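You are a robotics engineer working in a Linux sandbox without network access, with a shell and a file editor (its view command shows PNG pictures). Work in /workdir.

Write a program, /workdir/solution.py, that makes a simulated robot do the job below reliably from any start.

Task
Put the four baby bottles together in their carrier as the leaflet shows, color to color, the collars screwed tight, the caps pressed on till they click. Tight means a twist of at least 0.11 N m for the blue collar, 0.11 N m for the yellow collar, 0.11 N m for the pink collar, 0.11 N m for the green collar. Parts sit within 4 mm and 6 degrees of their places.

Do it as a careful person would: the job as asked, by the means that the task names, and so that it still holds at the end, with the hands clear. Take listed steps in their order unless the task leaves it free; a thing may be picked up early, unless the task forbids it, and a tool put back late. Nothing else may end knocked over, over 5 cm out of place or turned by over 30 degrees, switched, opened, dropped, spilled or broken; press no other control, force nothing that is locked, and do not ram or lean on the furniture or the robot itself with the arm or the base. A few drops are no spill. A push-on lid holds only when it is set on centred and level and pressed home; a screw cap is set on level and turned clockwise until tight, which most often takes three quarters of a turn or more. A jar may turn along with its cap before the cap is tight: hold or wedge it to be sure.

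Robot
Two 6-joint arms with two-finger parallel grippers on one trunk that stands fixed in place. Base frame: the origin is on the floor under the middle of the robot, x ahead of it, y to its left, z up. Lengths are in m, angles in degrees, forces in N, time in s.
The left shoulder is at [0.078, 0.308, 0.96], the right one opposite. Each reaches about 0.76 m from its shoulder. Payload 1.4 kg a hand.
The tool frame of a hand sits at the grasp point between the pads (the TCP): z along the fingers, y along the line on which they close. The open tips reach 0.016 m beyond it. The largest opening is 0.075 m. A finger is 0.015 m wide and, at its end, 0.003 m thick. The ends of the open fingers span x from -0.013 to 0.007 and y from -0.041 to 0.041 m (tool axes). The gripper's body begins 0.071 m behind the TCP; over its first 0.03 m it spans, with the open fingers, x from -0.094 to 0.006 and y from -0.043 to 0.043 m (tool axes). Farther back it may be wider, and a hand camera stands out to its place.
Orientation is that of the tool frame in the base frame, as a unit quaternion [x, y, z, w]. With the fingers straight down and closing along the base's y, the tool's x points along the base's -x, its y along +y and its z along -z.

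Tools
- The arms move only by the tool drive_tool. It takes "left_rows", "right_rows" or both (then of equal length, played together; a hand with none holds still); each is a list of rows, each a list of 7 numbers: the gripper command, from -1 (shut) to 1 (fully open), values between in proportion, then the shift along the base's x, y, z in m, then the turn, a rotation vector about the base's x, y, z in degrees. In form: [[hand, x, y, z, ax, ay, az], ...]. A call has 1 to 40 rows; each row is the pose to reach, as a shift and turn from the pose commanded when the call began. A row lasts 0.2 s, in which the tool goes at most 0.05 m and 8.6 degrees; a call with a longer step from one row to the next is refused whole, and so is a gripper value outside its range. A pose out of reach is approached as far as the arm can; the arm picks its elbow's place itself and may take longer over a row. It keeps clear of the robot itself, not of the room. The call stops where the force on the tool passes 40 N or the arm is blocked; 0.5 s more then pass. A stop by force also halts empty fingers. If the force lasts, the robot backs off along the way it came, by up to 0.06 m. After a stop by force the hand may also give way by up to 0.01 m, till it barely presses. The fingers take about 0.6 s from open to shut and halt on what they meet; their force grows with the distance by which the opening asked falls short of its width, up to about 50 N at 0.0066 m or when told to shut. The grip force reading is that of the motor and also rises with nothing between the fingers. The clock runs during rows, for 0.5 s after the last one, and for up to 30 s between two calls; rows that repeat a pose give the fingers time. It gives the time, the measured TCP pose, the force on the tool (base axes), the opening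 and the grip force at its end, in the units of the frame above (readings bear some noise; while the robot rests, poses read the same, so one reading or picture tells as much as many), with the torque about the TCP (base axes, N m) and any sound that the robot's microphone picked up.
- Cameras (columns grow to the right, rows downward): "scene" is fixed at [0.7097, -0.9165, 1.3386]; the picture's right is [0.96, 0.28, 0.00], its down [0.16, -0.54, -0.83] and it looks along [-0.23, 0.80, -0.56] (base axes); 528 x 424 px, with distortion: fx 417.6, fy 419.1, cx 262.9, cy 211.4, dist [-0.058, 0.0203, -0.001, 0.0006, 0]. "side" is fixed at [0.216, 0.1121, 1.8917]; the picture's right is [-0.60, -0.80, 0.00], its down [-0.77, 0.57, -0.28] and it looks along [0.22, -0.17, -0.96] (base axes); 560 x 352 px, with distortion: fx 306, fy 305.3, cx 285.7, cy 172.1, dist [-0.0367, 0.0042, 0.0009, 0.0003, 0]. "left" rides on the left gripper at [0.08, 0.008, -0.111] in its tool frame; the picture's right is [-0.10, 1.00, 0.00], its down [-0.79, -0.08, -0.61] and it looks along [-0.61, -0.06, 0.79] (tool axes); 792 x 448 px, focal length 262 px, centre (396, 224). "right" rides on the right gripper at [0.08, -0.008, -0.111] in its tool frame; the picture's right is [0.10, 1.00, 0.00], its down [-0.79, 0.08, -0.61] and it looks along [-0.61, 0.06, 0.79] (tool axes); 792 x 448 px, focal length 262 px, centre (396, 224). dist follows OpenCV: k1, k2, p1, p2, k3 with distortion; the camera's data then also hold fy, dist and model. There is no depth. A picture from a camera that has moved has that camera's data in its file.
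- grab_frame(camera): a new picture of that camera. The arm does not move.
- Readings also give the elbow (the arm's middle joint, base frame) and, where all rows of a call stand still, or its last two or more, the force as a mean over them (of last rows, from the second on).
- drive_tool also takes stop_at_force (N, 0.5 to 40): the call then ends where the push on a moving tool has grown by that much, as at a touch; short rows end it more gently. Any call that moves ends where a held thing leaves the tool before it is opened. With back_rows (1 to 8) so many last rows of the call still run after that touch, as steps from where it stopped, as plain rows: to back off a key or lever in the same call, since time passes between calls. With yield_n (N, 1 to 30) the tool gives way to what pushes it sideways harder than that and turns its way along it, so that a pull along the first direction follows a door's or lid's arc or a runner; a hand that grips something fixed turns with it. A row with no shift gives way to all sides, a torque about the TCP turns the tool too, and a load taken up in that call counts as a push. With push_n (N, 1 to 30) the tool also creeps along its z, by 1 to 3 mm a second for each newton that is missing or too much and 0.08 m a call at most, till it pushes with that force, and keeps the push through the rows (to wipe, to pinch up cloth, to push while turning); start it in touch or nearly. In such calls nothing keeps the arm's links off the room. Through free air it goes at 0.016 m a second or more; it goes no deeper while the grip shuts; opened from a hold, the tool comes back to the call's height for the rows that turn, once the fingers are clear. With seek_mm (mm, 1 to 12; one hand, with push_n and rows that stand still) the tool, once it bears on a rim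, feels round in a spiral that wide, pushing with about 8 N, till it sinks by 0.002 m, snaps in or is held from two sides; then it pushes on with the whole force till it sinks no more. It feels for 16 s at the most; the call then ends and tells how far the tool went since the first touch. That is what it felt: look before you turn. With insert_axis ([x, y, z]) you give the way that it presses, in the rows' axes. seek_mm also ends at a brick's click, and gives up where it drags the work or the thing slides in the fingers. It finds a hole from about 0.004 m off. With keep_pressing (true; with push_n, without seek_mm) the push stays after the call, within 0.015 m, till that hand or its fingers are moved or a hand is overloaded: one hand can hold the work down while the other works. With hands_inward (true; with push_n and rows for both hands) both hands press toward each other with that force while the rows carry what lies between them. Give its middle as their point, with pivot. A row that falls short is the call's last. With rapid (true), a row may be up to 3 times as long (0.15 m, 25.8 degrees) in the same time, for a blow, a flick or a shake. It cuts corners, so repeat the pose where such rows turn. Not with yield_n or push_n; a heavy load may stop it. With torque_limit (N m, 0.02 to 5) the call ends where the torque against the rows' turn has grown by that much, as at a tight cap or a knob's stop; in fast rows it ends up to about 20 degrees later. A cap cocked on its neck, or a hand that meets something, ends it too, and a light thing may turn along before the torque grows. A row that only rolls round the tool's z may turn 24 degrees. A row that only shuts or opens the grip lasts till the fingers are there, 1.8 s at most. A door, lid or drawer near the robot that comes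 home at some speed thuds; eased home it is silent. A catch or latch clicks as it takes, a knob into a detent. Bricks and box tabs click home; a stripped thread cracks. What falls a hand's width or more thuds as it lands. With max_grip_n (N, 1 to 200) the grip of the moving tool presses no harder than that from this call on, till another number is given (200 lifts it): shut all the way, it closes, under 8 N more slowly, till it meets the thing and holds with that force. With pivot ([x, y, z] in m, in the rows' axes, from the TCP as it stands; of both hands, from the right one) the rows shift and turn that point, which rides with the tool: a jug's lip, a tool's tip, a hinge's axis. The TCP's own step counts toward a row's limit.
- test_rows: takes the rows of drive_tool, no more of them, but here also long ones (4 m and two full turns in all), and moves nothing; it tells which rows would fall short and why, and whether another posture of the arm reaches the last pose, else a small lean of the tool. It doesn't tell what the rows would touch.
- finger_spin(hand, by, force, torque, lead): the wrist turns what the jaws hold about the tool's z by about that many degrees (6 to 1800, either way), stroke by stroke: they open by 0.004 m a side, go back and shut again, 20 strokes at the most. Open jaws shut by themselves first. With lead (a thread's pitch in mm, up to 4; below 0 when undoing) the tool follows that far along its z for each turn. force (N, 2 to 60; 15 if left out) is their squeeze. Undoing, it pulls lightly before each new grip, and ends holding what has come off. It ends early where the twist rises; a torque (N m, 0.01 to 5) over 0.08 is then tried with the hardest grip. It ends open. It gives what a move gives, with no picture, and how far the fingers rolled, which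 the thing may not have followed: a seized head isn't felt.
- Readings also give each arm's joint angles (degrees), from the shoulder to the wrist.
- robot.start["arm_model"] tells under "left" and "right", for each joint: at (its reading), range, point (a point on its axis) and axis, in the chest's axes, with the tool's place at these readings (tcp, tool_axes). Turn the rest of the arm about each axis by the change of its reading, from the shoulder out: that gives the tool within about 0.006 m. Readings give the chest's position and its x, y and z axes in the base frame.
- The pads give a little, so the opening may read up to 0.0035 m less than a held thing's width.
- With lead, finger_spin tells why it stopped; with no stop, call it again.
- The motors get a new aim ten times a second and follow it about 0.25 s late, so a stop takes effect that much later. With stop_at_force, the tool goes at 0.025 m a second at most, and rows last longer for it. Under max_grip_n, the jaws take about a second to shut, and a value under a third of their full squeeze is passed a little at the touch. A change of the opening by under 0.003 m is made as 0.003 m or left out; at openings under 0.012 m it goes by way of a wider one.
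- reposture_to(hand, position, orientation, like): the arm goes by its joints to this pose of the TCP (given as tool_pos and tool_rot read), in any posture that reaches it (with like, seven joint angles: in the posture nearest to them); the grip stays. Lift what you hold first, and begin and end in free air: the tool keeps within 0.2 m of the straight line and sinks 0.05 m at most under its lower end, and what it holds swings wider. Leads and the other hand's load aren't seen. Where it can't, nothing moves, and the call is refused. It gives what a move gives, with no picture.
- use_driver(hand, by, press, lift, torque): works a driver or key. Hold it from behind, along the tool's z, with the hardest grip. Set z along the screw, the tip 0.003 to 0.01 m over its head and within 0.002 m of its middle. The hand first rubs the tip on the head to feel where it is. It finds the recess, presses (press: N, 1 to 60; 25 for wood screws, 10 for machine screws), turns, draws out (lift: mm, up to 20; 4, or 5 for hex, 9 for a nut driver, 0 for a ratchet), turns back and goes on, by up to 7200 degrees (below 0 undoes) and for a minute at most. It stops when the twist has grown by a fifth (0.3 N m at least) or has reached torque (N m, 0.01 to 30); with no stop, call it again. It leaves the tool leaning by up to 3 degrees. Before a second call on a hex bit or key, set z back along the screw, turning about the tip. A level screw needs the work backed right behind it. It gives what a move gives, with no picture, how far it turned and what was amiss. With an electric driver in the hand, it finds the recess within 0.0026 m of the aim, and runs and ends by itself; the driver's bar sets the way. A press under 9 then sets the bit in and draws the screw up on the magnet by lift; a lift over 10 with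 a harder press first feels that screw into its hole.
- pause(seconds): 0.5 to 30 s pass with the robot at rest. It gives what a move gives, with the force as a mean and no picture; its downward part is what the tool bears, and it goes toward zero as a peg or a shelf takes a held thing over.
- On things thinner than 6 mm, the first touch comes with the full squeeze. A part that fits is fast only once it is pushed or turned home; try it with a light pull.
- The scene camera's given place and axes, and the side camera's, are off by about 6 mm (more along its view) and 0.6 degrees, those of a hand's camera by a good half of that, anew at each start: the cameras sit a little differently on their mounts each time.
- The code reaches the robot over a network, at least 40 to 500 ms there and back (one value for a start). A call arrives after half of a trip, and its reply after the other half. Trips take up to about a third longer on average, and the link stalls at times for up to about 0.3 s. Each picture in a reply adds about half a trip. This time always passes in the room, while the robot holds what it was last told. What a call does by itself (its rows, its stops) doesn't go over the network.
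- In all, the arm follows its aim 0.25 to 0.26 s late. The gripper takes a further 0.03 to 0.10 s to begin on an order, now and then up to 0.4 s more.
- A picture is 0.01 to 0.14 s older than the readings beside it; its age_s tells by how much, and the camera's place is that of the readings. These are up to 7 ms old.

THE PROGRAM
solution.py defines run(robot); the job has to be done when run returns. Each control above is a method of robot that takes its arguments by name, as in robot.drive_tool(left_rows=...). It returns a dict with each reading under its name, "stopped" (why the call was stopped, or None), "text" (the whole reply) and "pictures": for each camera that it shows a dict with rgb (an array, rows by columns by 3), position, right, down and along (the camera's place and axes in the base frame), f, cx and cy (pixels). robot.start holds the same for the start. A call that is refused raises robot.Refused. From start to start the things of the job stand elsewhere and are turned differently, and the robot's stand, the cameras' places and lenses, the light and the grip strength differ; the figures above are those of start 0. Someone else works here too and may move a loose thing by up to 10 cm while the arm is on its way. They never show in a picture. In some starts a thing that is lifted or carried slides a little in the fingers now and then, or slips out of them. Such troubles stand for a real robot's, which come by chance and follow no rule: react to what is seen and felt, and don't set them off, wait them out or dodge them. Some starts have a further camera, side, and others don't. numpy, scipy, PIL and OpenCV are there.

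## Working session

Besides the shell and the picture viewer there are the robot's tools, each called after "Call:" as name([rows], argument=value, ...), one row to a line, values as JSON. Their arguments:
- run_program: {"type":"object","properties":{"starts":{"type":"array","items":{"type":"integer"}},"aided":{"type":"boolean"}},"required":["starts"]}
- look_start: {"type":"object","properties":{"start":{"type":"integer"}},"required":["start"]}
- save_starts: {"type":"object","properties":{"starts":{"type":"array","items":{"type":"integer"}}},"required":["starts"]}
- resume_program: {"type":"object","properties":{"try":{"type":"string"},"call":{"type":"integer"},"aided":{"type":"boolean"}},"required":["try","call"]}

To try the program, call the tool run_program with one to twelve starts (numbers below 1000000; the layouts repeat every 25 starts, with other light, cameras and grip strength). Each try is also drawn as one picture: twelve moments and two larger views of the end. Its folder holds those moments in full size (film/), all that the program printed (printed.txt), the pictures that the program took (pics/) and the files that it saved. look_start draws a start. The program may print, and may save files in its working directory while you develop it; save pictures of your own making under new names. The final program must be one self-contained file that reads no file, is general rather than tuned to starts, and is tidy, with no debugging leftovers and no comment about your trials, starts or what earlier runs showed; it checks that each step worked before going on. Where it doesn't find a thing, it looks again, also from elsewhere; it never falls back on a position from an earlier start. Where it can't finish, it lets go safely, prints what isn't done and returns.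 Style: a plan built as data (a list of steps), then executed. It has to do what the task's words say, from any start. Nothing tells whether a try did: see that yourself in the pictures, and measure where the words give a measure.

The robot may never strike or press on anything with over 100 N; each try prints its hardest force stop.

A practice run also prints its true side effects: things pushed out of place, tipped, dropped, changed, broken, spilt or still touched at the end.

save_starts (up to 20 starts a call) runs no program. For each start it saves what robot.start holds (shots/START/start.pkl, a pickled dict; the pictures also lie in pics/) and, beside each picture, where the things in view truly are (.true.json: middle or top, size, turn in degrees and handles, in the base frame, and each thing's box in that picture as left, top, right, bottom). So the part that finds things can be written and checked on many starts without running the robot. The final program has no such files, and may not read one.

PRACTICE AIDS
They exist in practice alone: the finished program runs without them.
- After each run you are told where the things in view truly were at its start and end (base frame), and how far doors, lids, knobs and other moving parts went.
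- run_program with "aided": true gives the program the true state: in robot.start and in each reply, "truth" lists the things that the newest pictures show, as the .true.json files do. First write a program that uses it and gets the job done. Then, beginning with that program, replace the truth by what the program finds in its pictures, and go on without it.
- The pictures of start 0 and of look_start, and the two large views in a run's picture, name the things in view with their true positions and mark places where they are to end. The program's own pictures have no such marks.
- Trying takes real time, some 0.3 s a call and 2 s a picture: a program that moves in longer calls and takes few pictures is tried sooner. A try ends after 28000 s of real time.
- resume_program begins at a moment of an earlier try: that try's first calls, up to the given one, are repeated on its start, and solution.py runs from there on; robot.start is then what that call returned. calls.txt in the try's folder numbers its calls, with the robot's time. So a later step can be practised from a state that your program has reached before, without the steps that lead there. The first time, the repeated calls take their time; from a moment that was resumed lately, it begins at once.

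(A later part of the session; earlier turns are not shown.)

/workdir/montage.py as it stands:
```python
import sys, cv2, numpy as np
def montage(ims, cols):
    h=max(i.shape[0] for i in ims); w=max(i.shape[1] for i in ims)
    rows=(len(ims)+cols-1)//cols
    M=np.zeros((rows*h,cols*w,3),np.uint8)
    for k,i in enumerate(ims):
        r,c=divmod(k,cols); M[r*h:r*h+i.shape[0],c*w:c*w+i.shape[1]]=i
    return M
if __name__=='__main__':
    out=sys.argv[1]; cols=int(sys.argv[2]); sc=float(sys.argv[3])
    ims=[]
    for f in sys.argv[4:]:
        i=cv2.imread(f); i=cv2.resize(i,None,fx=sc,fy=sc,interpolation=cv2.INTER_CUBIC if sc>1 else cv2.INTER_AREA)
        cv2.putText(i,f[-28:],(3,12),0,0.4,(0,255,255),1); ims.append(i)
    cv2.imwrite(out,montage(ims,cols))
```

View /workdir/tmp/a.png

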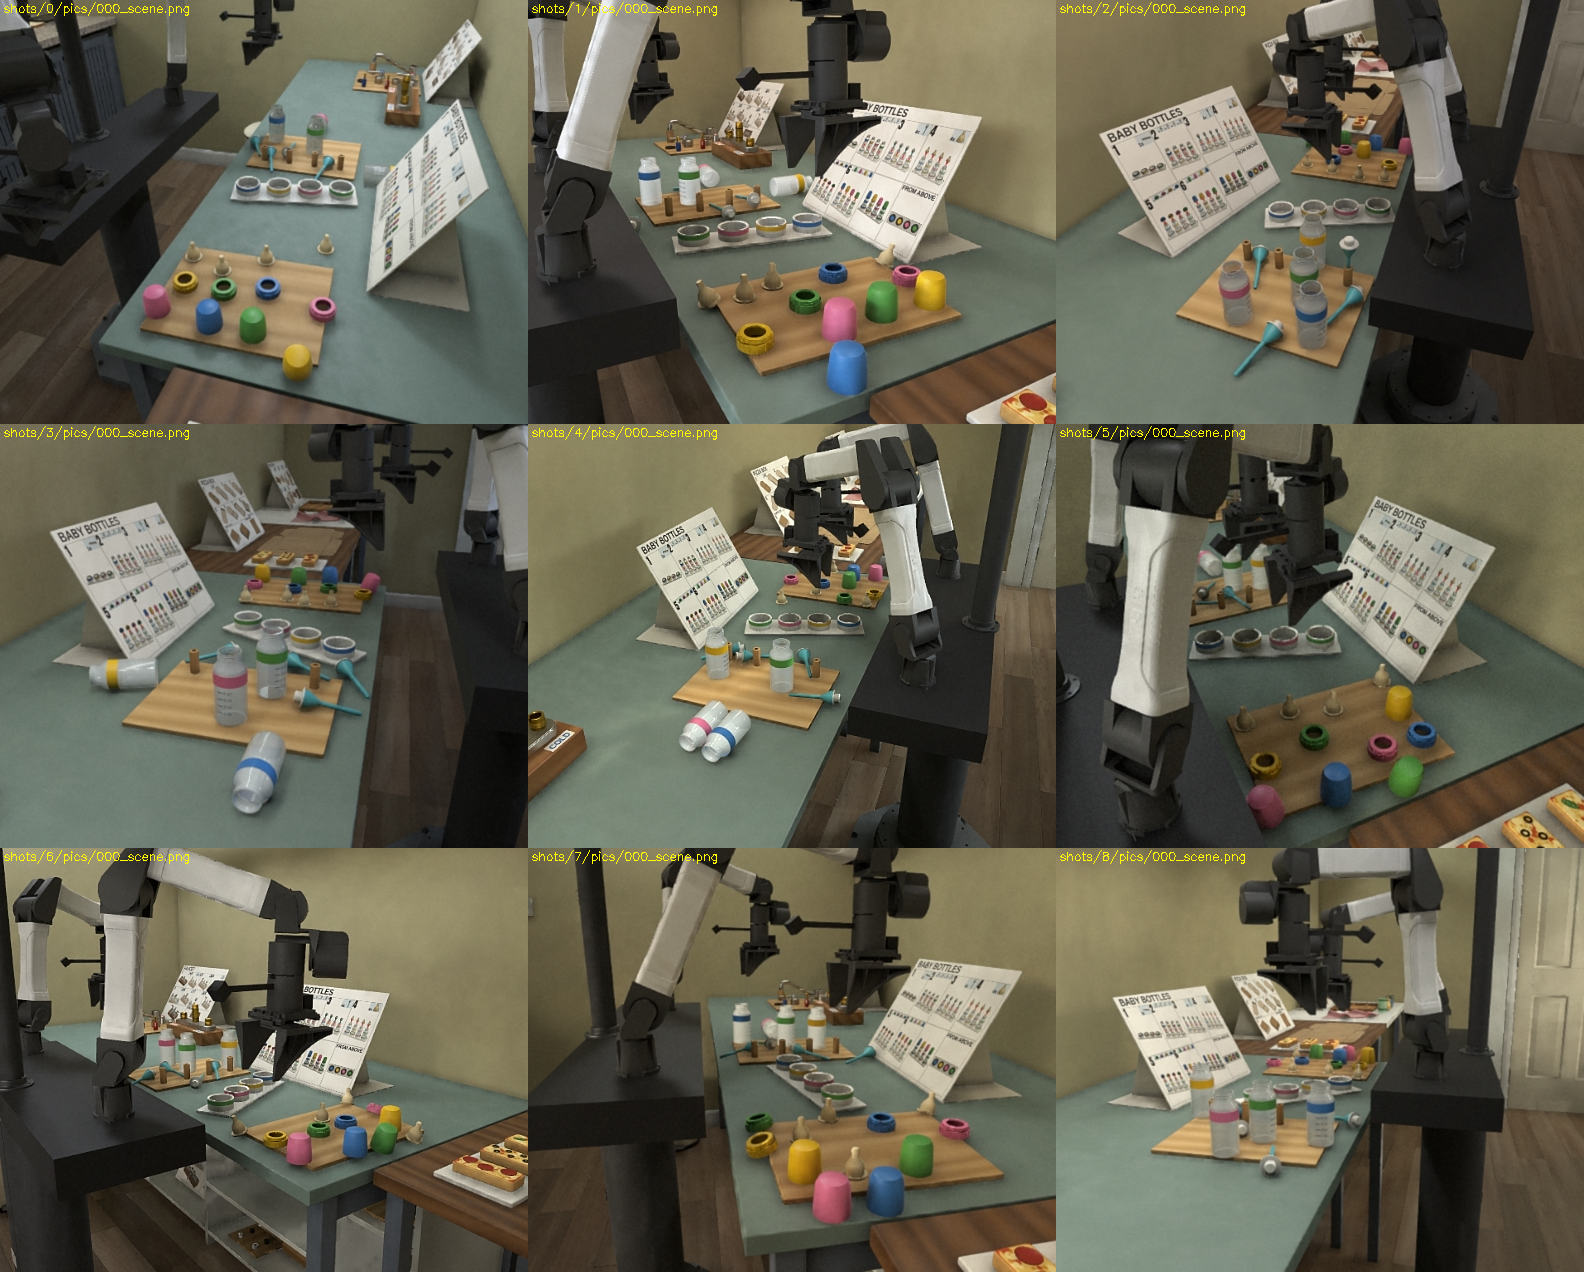

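View /workdir/tmp/b.png

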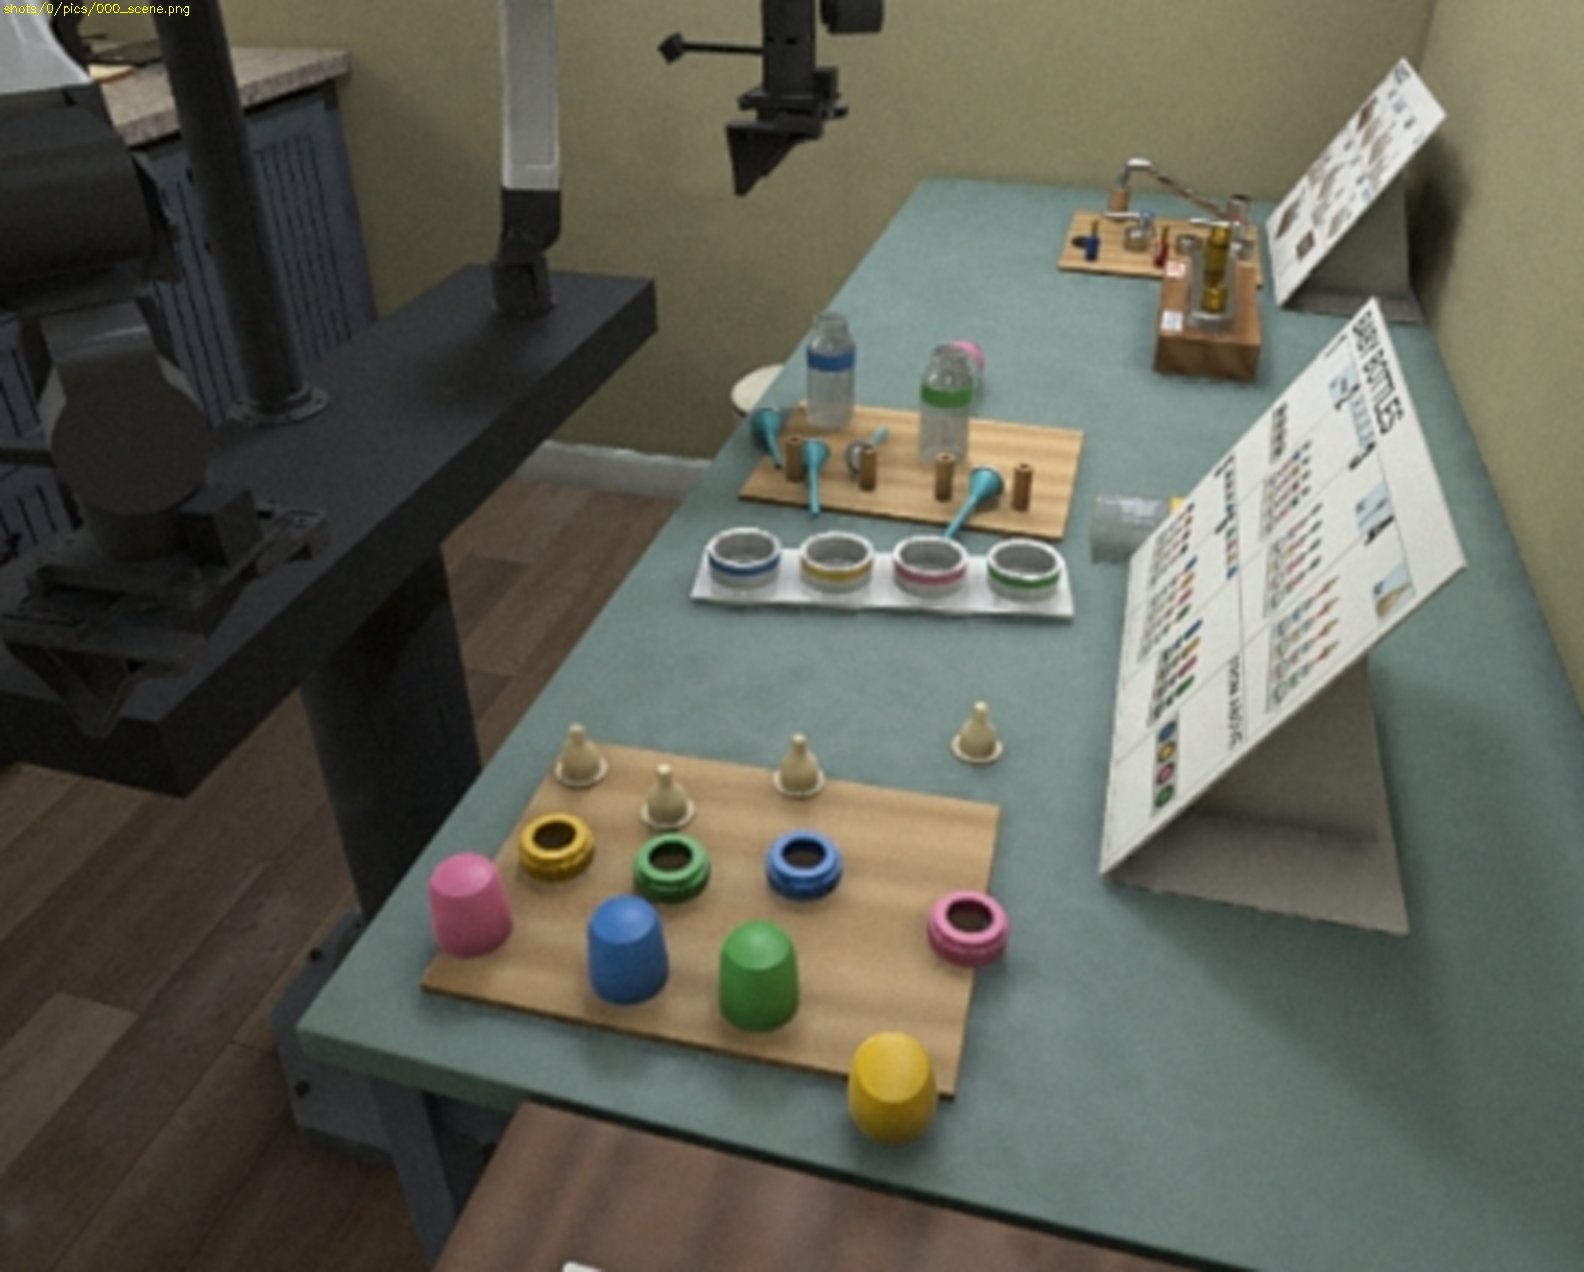

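```bash
cd /workdir; python3 montage.py tmp/a.png 3 1 shots/{9,10,11,12,13,14,15,16,17}/pics/000_scene.png;  python3 montage.py tmp/b.png 3 1 shots/{18,19,20,21,22,23,24}/pics/000_scene.png
cat > truth.py <<'E'
import json,glob,numpy as np
def truth(i):
    out=[]
    for f in sorted(glob.glob(f'shots/{i}/pics/*.true.json')):
        for t in json.load(open(f))['things']:
            if not any(o['name']==t['name'] and np.allclose(o['centre'],t['centre'],atol=1e-4) for o in out): out.append(t)
    return out
if __name__=='__main__':
  for i in range(25):
    T=truth(i)
    print('---',i,len(T))
    print('; '.join(f"{t['name'].replace('baby ','').replace('bottle ','')} {t['centre'][0]:.2f},{t['centre'][1]:.2f},{t['centre'][2]:.3f} y{t['yaw']:.0f} t{t['tilt']}" for t in sorted(T,key=lambda t:t['name'].split()[-1])))
E
python3 truth.py
```

```text
--- 0 16
blue bottle 0.40,0.34,0.808 y-90 t0; yellow bottle 0.76,0.16,0.767 y90 t90; pink bottle 0.52,0.47,0.767 y179 t90; green bottle 0.54,0.28,0.808 y-91 t0; blue cap 0.48,-0.45,0.774 y92 t0; carrier 0.53,0.03,0.758 y11 t0; blue collar 0.56,-0.34,0.758 y-174 t0; yellow collar 0.40,-0.37,0.758 y92 t0; nipple 0.38,-0.29,0.770 y158 t0; nipple 0.45,-0.31,0.770 y-179 t0; nipple 0.53,-0.26,0.770 y77 t0; nipple 0.64,-0.18,0.761 y90 t0; vent tube 0.47,0.27,0.761 y4 t82; vent tube 0.58,0.16,0.757 y162 t77; vent tube 0.42,0.18,0.759 y-161 t80; vent tube 0.36,0.26,0.756 y-156 t87
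--- 1 16
blue bottle 0.28,0.31,0.808 y179 t0; yellow bottle 0.66,0.25,0.767 y-89 t90; pink bottle 0.49,0.48,0.767 y176 t90; green bottle 0.38,0.27,0.808 y-65 t0; blue cap 0.34,-0.51,0.765 y89 t0; carrier 0.42,-0.02,0.758 y171 t0; blue collar 0.47,-0.28,0.758 y-102 t0; yellow collar 0.27,-0.40,0.758 y-97 t0; nipple 0.24,-0.26,0.766 y-176 t21; nipple 0.36,-0.26,0.770 y-63 t0; nipple 0.30,-0.28,0.770 y-175 t0; nipple 0.59,-0.27,0.767 y116 t26; vent tube 0.22,0.17,0.752 y173 t82; vent tube 0.42,0.16,0.756 y7 t87; vent tube 0.39,0.39,0.757 y15 t77; vent tube 0.50,0.21,0.761 y9 t82
--- 2 16
blue bottle 0.26,0.45,0.808 y-113 t0; yellow bottle 0.32,0.26,0.808 y36 t0; pink bottle 0.40,0.44,0.808 y-83 t0; green bottle 0.30,0.37,0.808 y-168 t0; blue cap 0.32,-0.40,0.770 y0 t15; carrier 0.34,0.05,0.758 y-157 t0; blue collar 0.42,-0.25,0.758 y87 t0; yellow collar 0.24,-0.27,0.758 y90 t0; nipple 0.24,-0.18,0.770 y90 t0; nipple 0.32,-0.17,0.770 y144 t0; nipple 0.41,-0.18,0.770 y90 t0; nipple 0.49,-0.20,0.770 y-162 t0; vent tube 0.23,0.30,0.806 y92 t0; vent tube 0.22,0.38,0.761 y-18 t82; vent tube 0.33,0.51,0.757 y-16 t77; vent tube 0.42,0.32,0.761 y16 t82
--- 3 16
blue bottle 0.43,0.57,0.766 y-179 t90; yellow bottle 0.73,0.36,0.766 y112 t90; pink bottle 0.51,0.43,0.808 y176 t0; green bottle 0.47,0.33,0.808 y-129 t0; blue cap 0.47,-0.38,0.774 y-78 t0; carrier 0.49,0.08,0.758 y-25 t0; blue collar 0.56,-0.27,0.758 y90 t0; yellow collar 0.36,-0.26,0.758 y-51 t0; nipple 0.43,-0.17,0.770 y-125 t0; nipple 0.50,-0.16,0.770 y-6 t0; nipple 0.56,-0.18,0.770 y90 t0; nipple 0.66,-0.15,0.770 y18 t0; vent tube 0.34,0.24,0.752 y72 t82; vent tube 0.37,0.36,0.756 y101 t77; vent tube 0.62,0.22,0.756 y133 t87; vent tube 0.43,0.23,0.756 y-127 t87
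--- 4 16
blue bottle 0.39,0.49,0.767 y-4 t90; yellow bottle 0.52,0.27,0.808 y-95 t0; pink bottle 0.45,0.47,0.766 y176 t90; green bottle 0.36,0.27,0.808 y82 t0; blue cap 0.38,-0.45,0.774 y90 t0; carrier 0.41,-0.05,0.758 y20 t0; blue collar 0.45,-0.35,0.758 y25 t0; yellow collar 0.28,-0.32,0.758 y-55 t0; nipple 0.28,-0.26,0.770 y-169 t0; nipple 0.46,-0.51,0.761 y104 t0; nipple 0.46,-0.28,0.770 y90 t0; nipple 0.54,-0.20,0.761 y67 t0; vent tube 0.28,0.28,0.756 y-82 t87; vent tube 0.34,0.15,0.756 y-156 t87; vent tube 0.46,0.17,0.759 y129 t80; vent tube 0.55,0.18,0.759 y-60 t79
--- 5 16
blue bottle 0.28,0.56,0.808 y175 t0; yellow bottle 0.47,0.46,0.808 y-92 t0; pink bottle 0.37,0.67,0.766 y5 t90; green bottle 0.39,0.48,0.808 y-164 t0; blue cap 0.31,-0.29,0.774 y179 t0; carrier 0.36,0.16,0.758 y-21 t0; blue collar 0.49,-0.24,0.758 y-74 t0; yellow collar 0.23,-0.20,0.758 y104 t0; nipple 0.24,-0.08,0.770 y40 t0; nipple 0.32,-0.09,0.770 y-28 t0; nipple 0.40,-0.11,0.770 y8 t0; nipple 0.52,-0.08,0.770 y144 t0; vent tube 0.27,0.41,0.761 y-98 t82; vent tube 0.37,0.39,0.761 y-159 t82; vent tube 0.22,0.47,0.756 y-82 t87; vent tube 0.32,0.49,0.761 y-34 t82
--- 6 16
blue bottle 0.37,0.46,0.767 y-1 t90; yellow bottle 0.63,0.23,0.808 y97 t0; pink bottle 0.49,0.37,0.808 y148 t0; green bottle 0.51,0.27,0.808 y99 t0; blue cap 0.47,-0.48,0.774 y-5 t0; carrier 0.51,-0.04,0.758 y-152 t0; blue collar 0.56,-0.36,0.758 y90 t0; yellow collar 0.37,-0.35,0.758 y-153 t0; nipple 0.62,-0.50,0.765 y165 t17; nipple 0.34,-0.25,0.766 y-167 t21; nipple 0.54,-0.31,0.770 y64 t0; nipple 0.68,-0.25,0.766 y70 t23; vent tube 0.33,0.24,0.753 y98 t73; vent tube 0.47,0.14,0.756 y142 t87; vent tube 0.55,0.18,0.759 y153 t80; vent tube 0.45,0.25,0.761 y-161 t82
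--- 7 16
blue bottle 0.28,0.31,0.808 y67 t0; yellow bottle 0.49,0.21,0.808 y-171 t0; pink bottle 0.39,0.43,0.766 y4 t90; green bottle 0.41,0.26,0.808 y69 t0; blue cap 0.38,-0.56,0.765 y-19 t0; carrier 0.40,-0.10,0.758 y-78 t0; blue collar 0.46,-0.35,0.758 y-46 t0; yellow collar 0.25,-0.39,0.756 y-94 t17; nipple 0.31,-0.37,0.770 y-174 t0; nipple 0.38,-0.30,0.770 y96 t0; nipple 0.36,-0.49,0.770 y147 t0; nipple 0.58,-0.30,0.766 y20 t23; vent tube 0.26,0.18,0.757 y101 t77; vent tube 0.45,0.11,0.759 y-123 t80; vent tube 0.58,0.09,0.752 y-63 t82; vent tube 0.34,0.25,0.761 y31 t82
--- 8 16
blue bottle 0.26,0.45,0.808 y-161 t0; yellow bottle 0.56,0.34,0.808 y-29 t0; pink bottle 0.41,0.55,0.808 y73 t0; green bottle 0.37,0.46,0.808 y-103 t0; blue cap 0.37,-0.28,0.774 y-173 t0; carrier 0.39,0.12,0.758 y45 t0; blue collar 0.49,-0.25,0.758 y144 t0; yellow collar 0.29,-0.21,0.758 y90 t0; nipple 0.28,-0.10,0.770 y-108 t0; nipple 0.38,-0.13,0.770 y90 t0; nipple 0.53,-0.33,0.770 y176 t0; nipple 0.49,-0.13,0.770 y89 t0; vent tube 0.25,0.30,0.752 y-128 t82; vent tube 0.32,0.55,0.756 y-164 t87; vent tube 0.43,0.34,0.761 y102 t82; vent tube 0.44,0.43,0.761 y-144 t82
--- 9 16
blue bottle 0.27,0.48,0.808 y-158 t0; yellow bottle 0.56,0.41,0.808 y-25 t0; pink bottle 0.42,0.62,0.766 y3 t90; green bottle 0.40,0.46,0.808 y3 t0; blue cap 0.38,-0.36,0.770 y-8 t13; carrier 0.41,0.11,0.758 y-164 t0; blue collar 0.27,-0.28,0.758 y85 t0; yellow collar 0.29,-0.21,0.758 y90 t0; nipple 0.29,-0.13,0.770 y90 t0; nipple 0.40,-0.14,0.770 y154 t0; nipple 0.46,-0.13,0.770 y90 t0; nipple 0.55,-0.11,0.770 y134 t0; vent tube 0.46,0.39,0.761 y-88 t82; vent tube 0.38,0.35,0.806 y90 t0; vent tube 0.29,0.40,0.759 y-100 t83; vent tube 0.60,0.30,0.752 y-36 t82
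--- 10 16
blue bottle 0.32,0.49,0.808 y61 t0; yellow bottle 0.70,0.41,0.767 y-86 t90; pink bottle 0.48,0.49,0.808 y13 t0; green bottle 0.43,0.41,0.808 y-66 t0; blue cap 0.43,-0.27,0.774 y145 t0; carrier 0.48,0.16,0.758 y-179 t0; blue collar 0.51,-0.21,0.758 y90 t0; yellow collar 0.34,-0.21,0.758 y90 t0; nipple 0.31,-0.15,0.770 y64 t0; nipple 0.49,-0.37,0.761 y-73 t0; nipple 0.39,-0.11,0.770 y112 t0; nipple 0.68,-0.17,0.761 y126 t0; vent tube 0.51,0.40,0.761 y-141 t82; vent tube 0.32,0.31,0.756 y-112 t87; vent tube 0.39,0.30,0.757 y164 t77; vent tube 0.61,0.23,0.752 y48 t82
--- 11 16
blue bottle 0.35,0.28,0.808 y31 t0; yellow bottle 0.61,0.21,0.808 y81 t0; pink bottle 0.48,0.30,0.808 y-9 t0; green bottle 0.38,0.19,0.808 y-39 t0; blue cap 0.43,-0.49,0.774 y91 t0; carrier 0.49,-0.02,0.758 y0 t0; blue collar 0.51,-0.41,0.758 y91 t0; yellow collar 0.34,-0.41,0.758 y91 t0; nipple 0.31,-0.32,0.770 y-2 t0; nipple 0.43,-0.34,0.770 y167 t0; nipple 0.50,-0.33,0.770 y91 t0; nipple 0.60,-0.20,0.761 y87 t0; vent tube 0.39,0.09,0.756 y-130 t77; vent tube 0.52,0.10,0.757 y120 t77; vent tube 0.52,0.21,0.761 y63 t82; vent tube 0.61,0.11,0.758 y161 t79
--- 12 16
blue bottle 0.35,0.51,0.808 y-141 t0; yellow bottle 0.67,0.43,0.767 y89 t90; pink bottle 0.46,0.50,0.808 y-80 t0; green bottle 0.38,0.41,0.808 y-65 t0; blue cap 0.41,-0.29,0.774 y-81 t0; carrier 0.44,0.10,0.758 y-90 t0; blue collar 0.47,-0.22,0.758 y93 t0; yellow collar 0.31,-0.23,0.758 y93 t0; nipple 0.32,-0.12,0.770 y-55 t0; nipple 0.39,-0.14,0.770 y93 t0; nipple 0.47,-0.14,0.770 y93 t0; nipple 0.53,0.02,0.761 y164 t0; vent tube 0.49,0.31,0.756 y-36 t87; vent tube 0.39,0.30,0.757 y-123 t77; vent tube 0.45,0.42,0.761 y47 t82; vent tube 0.28,0.44,0.761 y-19 t82
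--- 13 16
blue bottle 0.27,0.47,0.808 y113 t0; yellow bottle 0.57,0.36,0.808 y43 t0; pink bottle 0.39,0.39,0.808 y42 t0; green bottle 0.32,0.57,0.767 y-177 t90; blue cap 0.35,-0.41,0.770 y-5 t12; carrier 0.49,0.05,0.758 y89 t0; blue collar 0.46,-0.41,0.749 y89 t0; yellow collar 0.30,-0.24,0.758 y152 t0; nipple 0.25,-0.41,0.761 y-83 t0; nipple 0.40,-0.18,0.770 y55 t0; nipple 0.31,-0.16,0.770 y95 t0; nipple 0.51,-0.15,0.770 y45 t0; vent tube 0.56,0.26,0.755 y160 t86; vent tube 0.36,0.30,0.761 y118 t82; vent tube 0.24,0.37,0.757 y124 t77; vent tube 0.47,0.30,0.760 y179 t81
--- 14 16
blue bottle 0.22,0.32,0.808 y58 t0; yellow bottle 0.43,0.21,0.808 y-131 t0; pink bottle 0.38,0.32,0.808 y-12 t0; green bottle 0.30,0.24,0.808 y-102 t0; blue cap 0.33,-0.50,0.774 y90 t0; carrier 0.36,-0.09,0.758 y3 t0; blue collar 0.41,-0.41,0.758 y90 t0; yellow collar 0.20,-0.42,0.757 y-45 t20; nipple 0.24,-0.33,0.770 y90 t0; nipple 0.31,-0.34,0.770 y-123 t0; nipple 0.38,-0.32,0.770 y-61 t0; nipple 0.46,-0.28,0.766 y75 t18; vent tube 0.30,0.11,0.756 y-27 t87; vent tube 0.35,0.11,0.756 y6 t87; vent tube 0.21,0.24,0.756 y-85 t87; vent tube 0.49,0.14,0.806 y89 t0
--- 15 16
blue bottle 0.28,0.41,0.808 y25 t0; yellow bottle 0.52,0.34,0.808 y-93 t0; pink bottle 0.43,0.42,0.808 y31 t0; green bottle 0.36,0.31,0.808 y-172 t0; blue cap 0.37,-0.34,0.774 y88 t0; carrier 0.40,0.01,0.758 y-18 t0; blue collar 0.45,-0.26,0.758 y88 t0; yellow collar 0.29,-0.26,0.758 y88 t0; nipple 0.24,-0.18,0.767 y-153 t30; nipple 0.38,-0.16,0.770 y-22 t0; nipple 0.54,-0.42,0.761 y31 t0; nipple 0.58,-0.18,0.767 y34 t30; vent tube 0.26,0.29,0.757 y114 t77; vent tube 0.26,0.15,0.752 y45 t82; vent tube 0.45,0.33,0.761 y-176 t82; vent tube 0.37,0.38,0.761 y-100 t82
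--- 16 16
blue bottle 0.30,0.53,0.766 y178 t90; yellow bottle 0.52,0.32,0.808 y-95 t0; pink bottle 0.46,0.40,0.808 y-80 t0; green bottle 0.40,0.31,0.808 y-141 t0; blue cap 0.41,-0.39,0.774 y104 t0; carrier 0.40,0.07,0.758 y2 t0; blue collar 0.47,-0.33,0.758 y3 t0; yellow collar 0.26,-0.33,0.756 y145 t18; nipple 0.33,-0.25,0.770 y81 t0; nipple 0.25,-0.23,0.766 y93 t24; nipple 0.47,-0.23,0.770 y91 t0; nipple 0.56,-0.10,0.761 y125 t0; vent tube 0.26,0.30,0.756 y30 t77; vent tube 0.38,0.24,0.806 y90 t0; vent tube 0.43,0.22,0.756 y-5 t87; vent tube 0.51,0.21,0.761 y75 t82
--- 17 16
blue bottle 0.24,0.38,0.808 y85 t0; yellow bottle 0.48,0.37,0.808 y-97 t0; pink bottle 0.35,0.46,0.808 y-87 t0; green bottle 0.24,0.46,0.808 y-9 t0; blue cap 0.33,-0.35,0.774 y90 t0; carrier 0.33,0.09,0.758 y-155 t0; blue collar 0.42,-0.30,0.758 y50 t0; yellow collar 0.20,-0.25,0.757 y-1 t20; nipple 0.31,-0.15,0.770 y-5 t0; nipple 0.32,-0.21,0.770 y101 t0; nipple 0.41,-0.18,0.770 y90 t0; nipple 0.49,-0.07,0.761 y-91 t0; vent tube 0.41,0.41,0.761 y-3 t82; vent tube 0.38,0.24,0.756 y-157 t87; vent tube 0.21,0.30,0.757 y122 t77; vent tube 0.52,0.27,0.756 y115 t87
--- 18 16
blue bottle 0.28,0.58,0.766 y0 t90; yellow bottle 0.52,0.36,0.808 y-95 t0; pink bottle 0.45,0.43,0.808 y5 t0; green bottle 0.27,0.36,0.808 y29 t0; blue cap 0.34,-0.38,0.774 y-100 t0; carrier 0.42,0.00,0.758 y-168 t0; blue collar 0.46,-0.27,0.758 y90 t0; yellow collar 0.25,-0.28,0.756 y134 t18; nipple 0.33,-0.16,0.770 y-2 t0; nipple 0.43,-0.19,0.770 y68 t0; nipple 0.47,-0.41,0.761 y-179 t0; nipple 0.72,-0.23,0.761 y-44 t0; vent tube 0.47,0.26,0.756 y-170 t87; vent tube 0.31,0.26,0.756 y-19 t87; vent tube 0.41,0.23,0.756 y-140 t87; vent tube 0.38,0.37,0.761 y-101 t82
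--- 19 16
blue bottle 0.38,0.22,0.808 y-46 t0; yellow bottle 0.64,0.21,0.808 y125 t0; pink bottle 0.56,0.30,0.808 y-80 t0; green bottle 0.47,0.42,0.767 y-179 t90; blue cap 0.46,-0.49,0.774 y91 t0; carrier 0.52,-0.10,0.758 y-95 t0; blue collar 0.54,-0.41,0.758 y91 t0; yellow collar 0.37,-0.43,0.758 y-17 t0; nipple 0.35,-0.35,0.770 y19 t0; nipple 0.42,-0.32,0.770 y95 t0; nipple 0.54,-0.33,0.770 y91 t0; nipple 0.70,-0.35,0.761 y89 t0; vent tube 0.38,0.34,0.756 y-168 t87; vent tube 0.48,0.12,0.761 y-106 t82; vent tube 0.34,0.09,0.757 y158 t77; vent tube 0.71,0.09,0.752 y25 t82
--- 20 16
blue bottle 0.24,0.35,0.808 y36 t0; yellow bottle 0.61,0.33,0.767 y-85 t90; pink bottle 0.41,0.42,0.808 y-77 t0; green bottle 0.42,0.31,0.808 y44 t0; blue cap 0.29,-0.41,0.770 y-33 t13; carrier 0.35,0.00,0.758 y-168 t0; blue collar 0.45,-0.27,0.758 y-6 t0; yellow collar 0.24,-0.27,0.758 y90 t0; nipple 0.26,-0.18,0.770 y-93 t0; nipple 0.34,-0.15,0.770 y115 t0; nipple 0.38,-0.26,0.770 y-173 t0; nipple 0.45,-0.20,0.770 y-175 t0; vent tube 0.22,0.23,0.756 y-104 t87; vent tube 0.33,0.26,0.806 y93 t0; vent tube 0.32,0.43,0.758 y-19 t79; vent tube 0.21,0.47,0.757 y57 t77
--- 21 16
blue bottle 0.39,0.33,0.808 y114 t0; yellow bottle 0.61,0.37,0.808 y8 t0; pink bottle 0.48,0.58,0.767 y-180 t90; green bottle 0.51,0.36,0.808 y6 t0; blue cap 0.42,-0.36,0.774 y94 t0; carrier 0.48,0.04,0.758 y-7 t0; blue collar 0.49,-0.28,0.758 y94 t0; yellow collar 0.33,-0.29,0.758 y94 t0; nipple 0.31,-0.19,0.770 y-94 t0; nipple 0.38,-0.19,0.770 y-31 t0; nipple 0.46,-0.17,0.770 y-79 t0; nipple 0.62,-0.09,0.761 y42 t0; vent tube 0.30,0.18,0.752 y-76 t82; vent tube 0.32,0.37,0.756 y-47 t87; vent tube 0.39,0.41,0.761 y-126 t82; vent tube 0.53,0.26,0.756 y3 t87
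--- 22 16
blue bottle 0.35,0.38,0.808 y78 t0; yellow bottle 0.57,0.27,0.808 y-96 t0; pink bottle 0.48,0.48,0.767 y174 t90; green bottle 0.45,0.29,0.808 y118 t0; blue cap 0.47,-0.45,0.774 y112 t0; carrier 0.47,-0.08,0.758 y151 t0; blue collar 0.51,-0.36,0.758 y90 t0; yellow collar 0.34,-0.36,0.758 y90 t0; nipple 0.37,-0.31,0.770 y90 t0; nipple 0.42,-0.28,0.770 y90 t0; nipple 0.53,-0.52,0.761 y-86 t0; nipple 0.64,-0.27,0.766 y86 t24; vent tube 0.64,0.17,0.757 y-84 t77; vent tube 0.35,0.26,0.761 y-57 t82; vent tube 0.47,0.17,0.756 y174 t87; vent tube 0.58,0.19,0.806 y89 t0
--- 23 16
blue bottle 0.22,0.39,0.808 y-23 t0; yellow bottle 0.60,0.25,0.766 y90 t90; pink bottle 0.42,0.49,0.767 y-13 t90; green bottle 0.32,0.38,0.776 y-102 t90; blue cap 0.32,-0.47,0.774 y-4 t0; carrier 0.38,-0.02,0.758 y-139 t0; blue collar 0.41,-0.36,0.758 y88 t0; yellow collar 0.20,-0.35,0.757 y63 t19; nipple 0.29,-0.26,0.770 y-43 t0; nipple 0.35,-0.29,0.770 y-15 t0; nipple 0.49,-0.51,0.761 y-99 t0; nipple 0.52,-0.22,0.765 y-83 t16; vent tube 0.54,0.78,0.752 y-44 t82; vent tube 0.31,0.20,0.806 y88 t0; vent tube 0.40,0.24,0.761 y97 t82; vent tube 0.50,0.18,0.757 y-73 t77
--- 24 16
blue bottle 0.42,0.42,0.767 y174 t90; yellow bottle 0.60,0.10,0.808 y37 t0; pink bottle 0.51,0.41,0.767 y176 t90; green bottle 0.42,0.18,0.808 y165 t0; blue cap 0.42,-0.50,0.774 y91 t0; carrier 0.46,-0.07,0.758 y-162 t0; blue collar 0.63,-0.47,0.756 y99 t17; yellow collar 0.31,-0.41,0.758 y-49 t0; nipple 0.34,-0.33,0.770 y91 t0; nipple 0.42,-0.33,0.770 y91 t0; nipple 0.50,-0.30,0.770 y143 t0; nipple 0.60,-0.20,0.761 y170 t0; vent tube 0.31,0.07,0.752 y88 t82; vent tube 0.30,0.26,0.757 y75 t77; vent tube 0.42,0.26,0.761 y94 t82; vent tube 0.51,0.23,0.761 y-14 t82
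```

View /workdir/tmp/a.png

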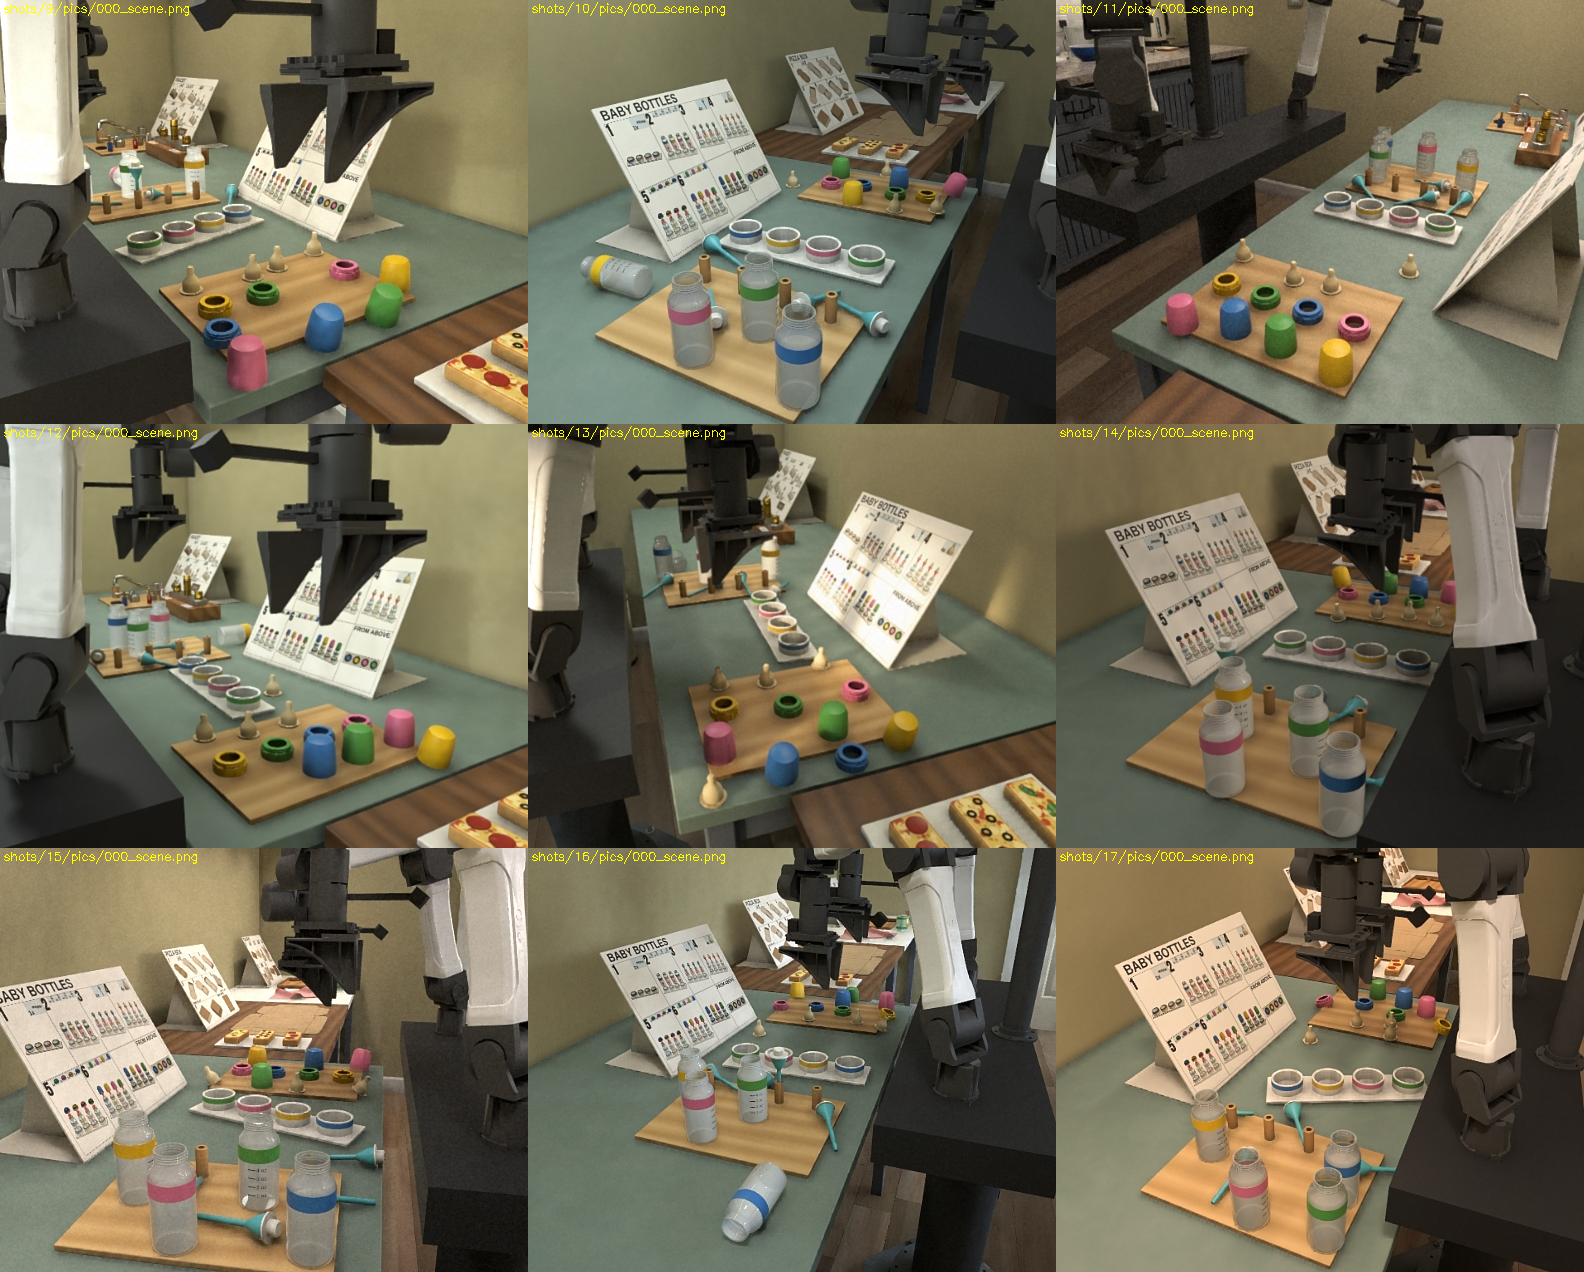

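View /workdir/tmp/b.png

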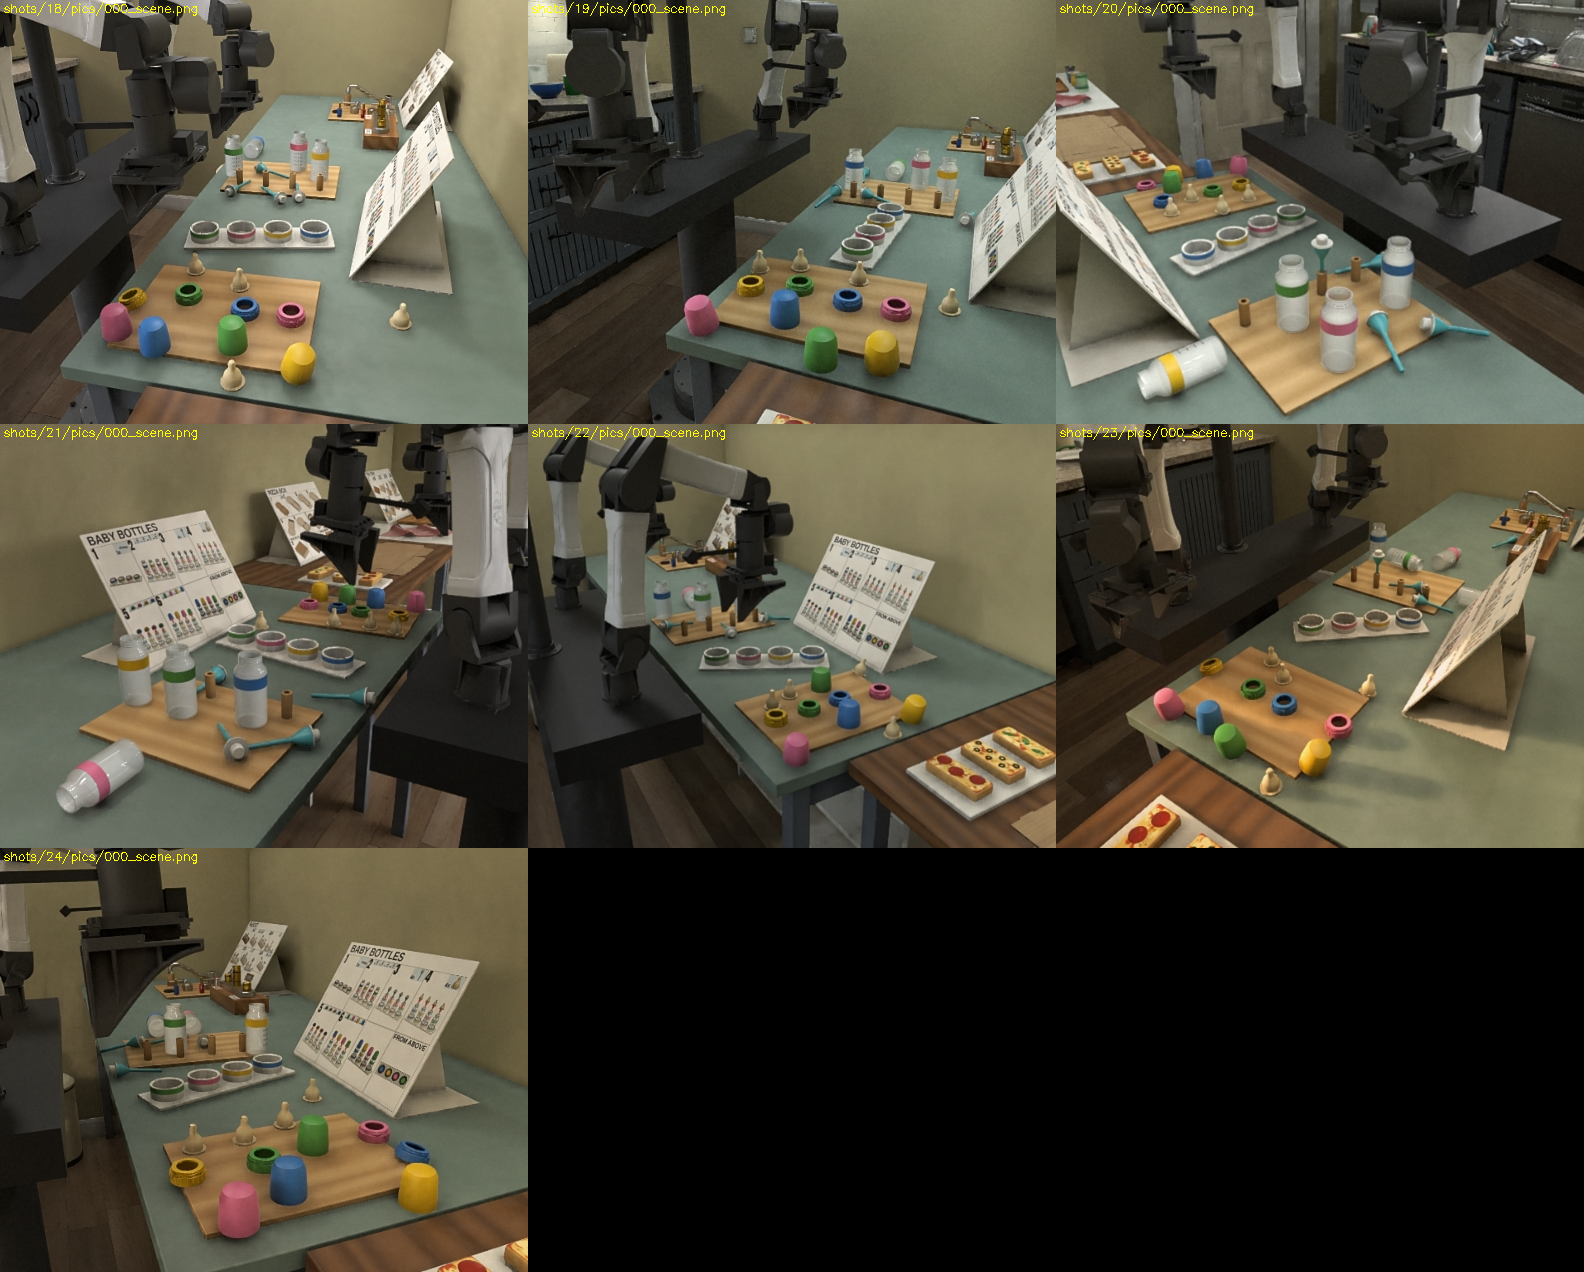

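```bash
cd /workdir; cat > kin0.py <<'E'
import pickle, numpy as np
from scipy.spatial.transform import Rotation as Ro
np.set_printoptions(precision=4,suppress=True,linewidth=150)
# reduce arm_model to zero-configuration
def zero_model(m):
    idx=[0,1,3,4,5,6]
    P=[np.array(m['point'][i],float) for i in idx]; A=[np.array(m['axis'][i],float) for i in idx]; q=np.radians([m['at'][i] for i in idx])
    q[4]-=np.pi/2
    tcp=np.array(m['tcp']); R=np.array(m['tool_axes']).T
    for j in range(6):
        r=Ro.from_rotvec(-A[j]/np.linalg.norm(A[j])*q[j]).as_matrix()
        for k in range(j+1,6):
            P[k]=P[j]+r@(P[k]-P[j]); A[k]=r@A[k]
        tcp=P[j]+r@(tcp-P[j]); R=r@R
    return np.array(P),np.array(A),tcp,R
for h in('left','right'):
    Z=[zero_model(pickle.load(open(f'shots/{i}/start.pkl','rb'))['arm_model'][h]) for i in range(25)]
    for k in range(4):
        a=np.array([z[k] for z in Z]); print(h,k); print(a.mean(0), a.std(0).max())
E
python3 kin0.py
```

```text
left 0
[[ 0.06    0.3    -0.0409]
 [ 0.08    0.3    -0.    ]
 [ 0.08    0.3     0.264 ]
 [ 0.02    0.3     0.509 ]
 [-0.0195  0.3     0.583 ]
 [ 0.02    0.3     0.6183]] 7.768710769202136e-05
left 1
[[ 0.  0. -1.]
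 [-0.  1.  0.]
 [-0.  1. -0.]
 [-0.  1. -0.]
 [-1. -0.  0.]
 [-0.  0. -1.]] 9.144222274194355e-05
left 2
[0.064  0.3    0.7493] 6.970257594844598e-05
left 3
[[ 1. -0.  0.]
 [ 0.  1. -0.]
 [-0.  0.  1.]] 0.00010307889894819119
right 0
[[ 0.06   -0.3    -0.0409]
 [ 0.08   -0.3    -0.    ]
 [ 0.08   -0.3     0.264 ]
 [ 0.02   -0.3     0.509 ]
 [-0.0195 -0.3     0.583 ]
 [ 0.02   -0.3     0.6183]] 6.588796497186197e-05
right 1
[[ 0.  0.  1.]
 [ 0.  1.  0.]
 [ 0.  1.  0.]
 [ 0.  1.  0.]
 [ 1. -0. -0.]
 [-0.  0.  1.]] 8.68168714087711e-05
right 2
[ 0.064  -0.3     0.7493] 6.699742074968089e-05
right 3
[[ 1.  0. -0.]
 [-0.  1.  0.]
 [ 0.  0.  1.]] 9.106983284186682e-05
```

```bash
cd /workdir; cat > solution.py <<'E'
import numpy as np, time, sys, os
from scipy.spatial.transform import Rotation as Ro
def run(robot):
    print(sys.version, os.cpu_count(), [a for a in dir(robot) if not a.startswith('_')])
    t=time.time()
    r=robot.drive_tool(left_rows=[[1,0,0,0.01*k,0,0,0] for k in range(1,5)])
    print(time.time()-t, r['text'], list(r.keys()), list(r['pictures'].keys()))
    def pose(h,p,pitch,yaw,roll=0):
        R=Ro.from_euler('z',yaw,degrees=True)*Ro.from_euler('y',-pitch,degrees=True)*Ro.from_quat([0,1,0,0])*Ro.from_euler('z',roll,degrees=True)
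        t=time.time()
        try:
            r=robot.reposture_to(hand=h,position=list(p),orientation=list(R.as_quat()))
            print(time.time()-t,p,R.as_quat().round(3), r['text'])
        except robot.Refused as e: print('refused',e)
        t=time.time()
        r=robot.grab_frame(camera=h)
        print(time.time()-t, r['text'], list(r.keys()))
    pose('left',[0.55,0.12,1.02],45,-25)
    pose('left',[0.66,0.05,1.0],60,-25)
    pose('left',[0.66,0.05,0.95],60,-25)
    pose('left',[0.45,0.25,0.95],30,0)
    pose('right',[0.45,-0.35,0.9],30,0)
    print(robot.test_rows(left_rows=[[1,0.4,0,0,0,0,0]]))
    print(robot.pause(seconds=0.5))
E
```

```text
(no output)
```

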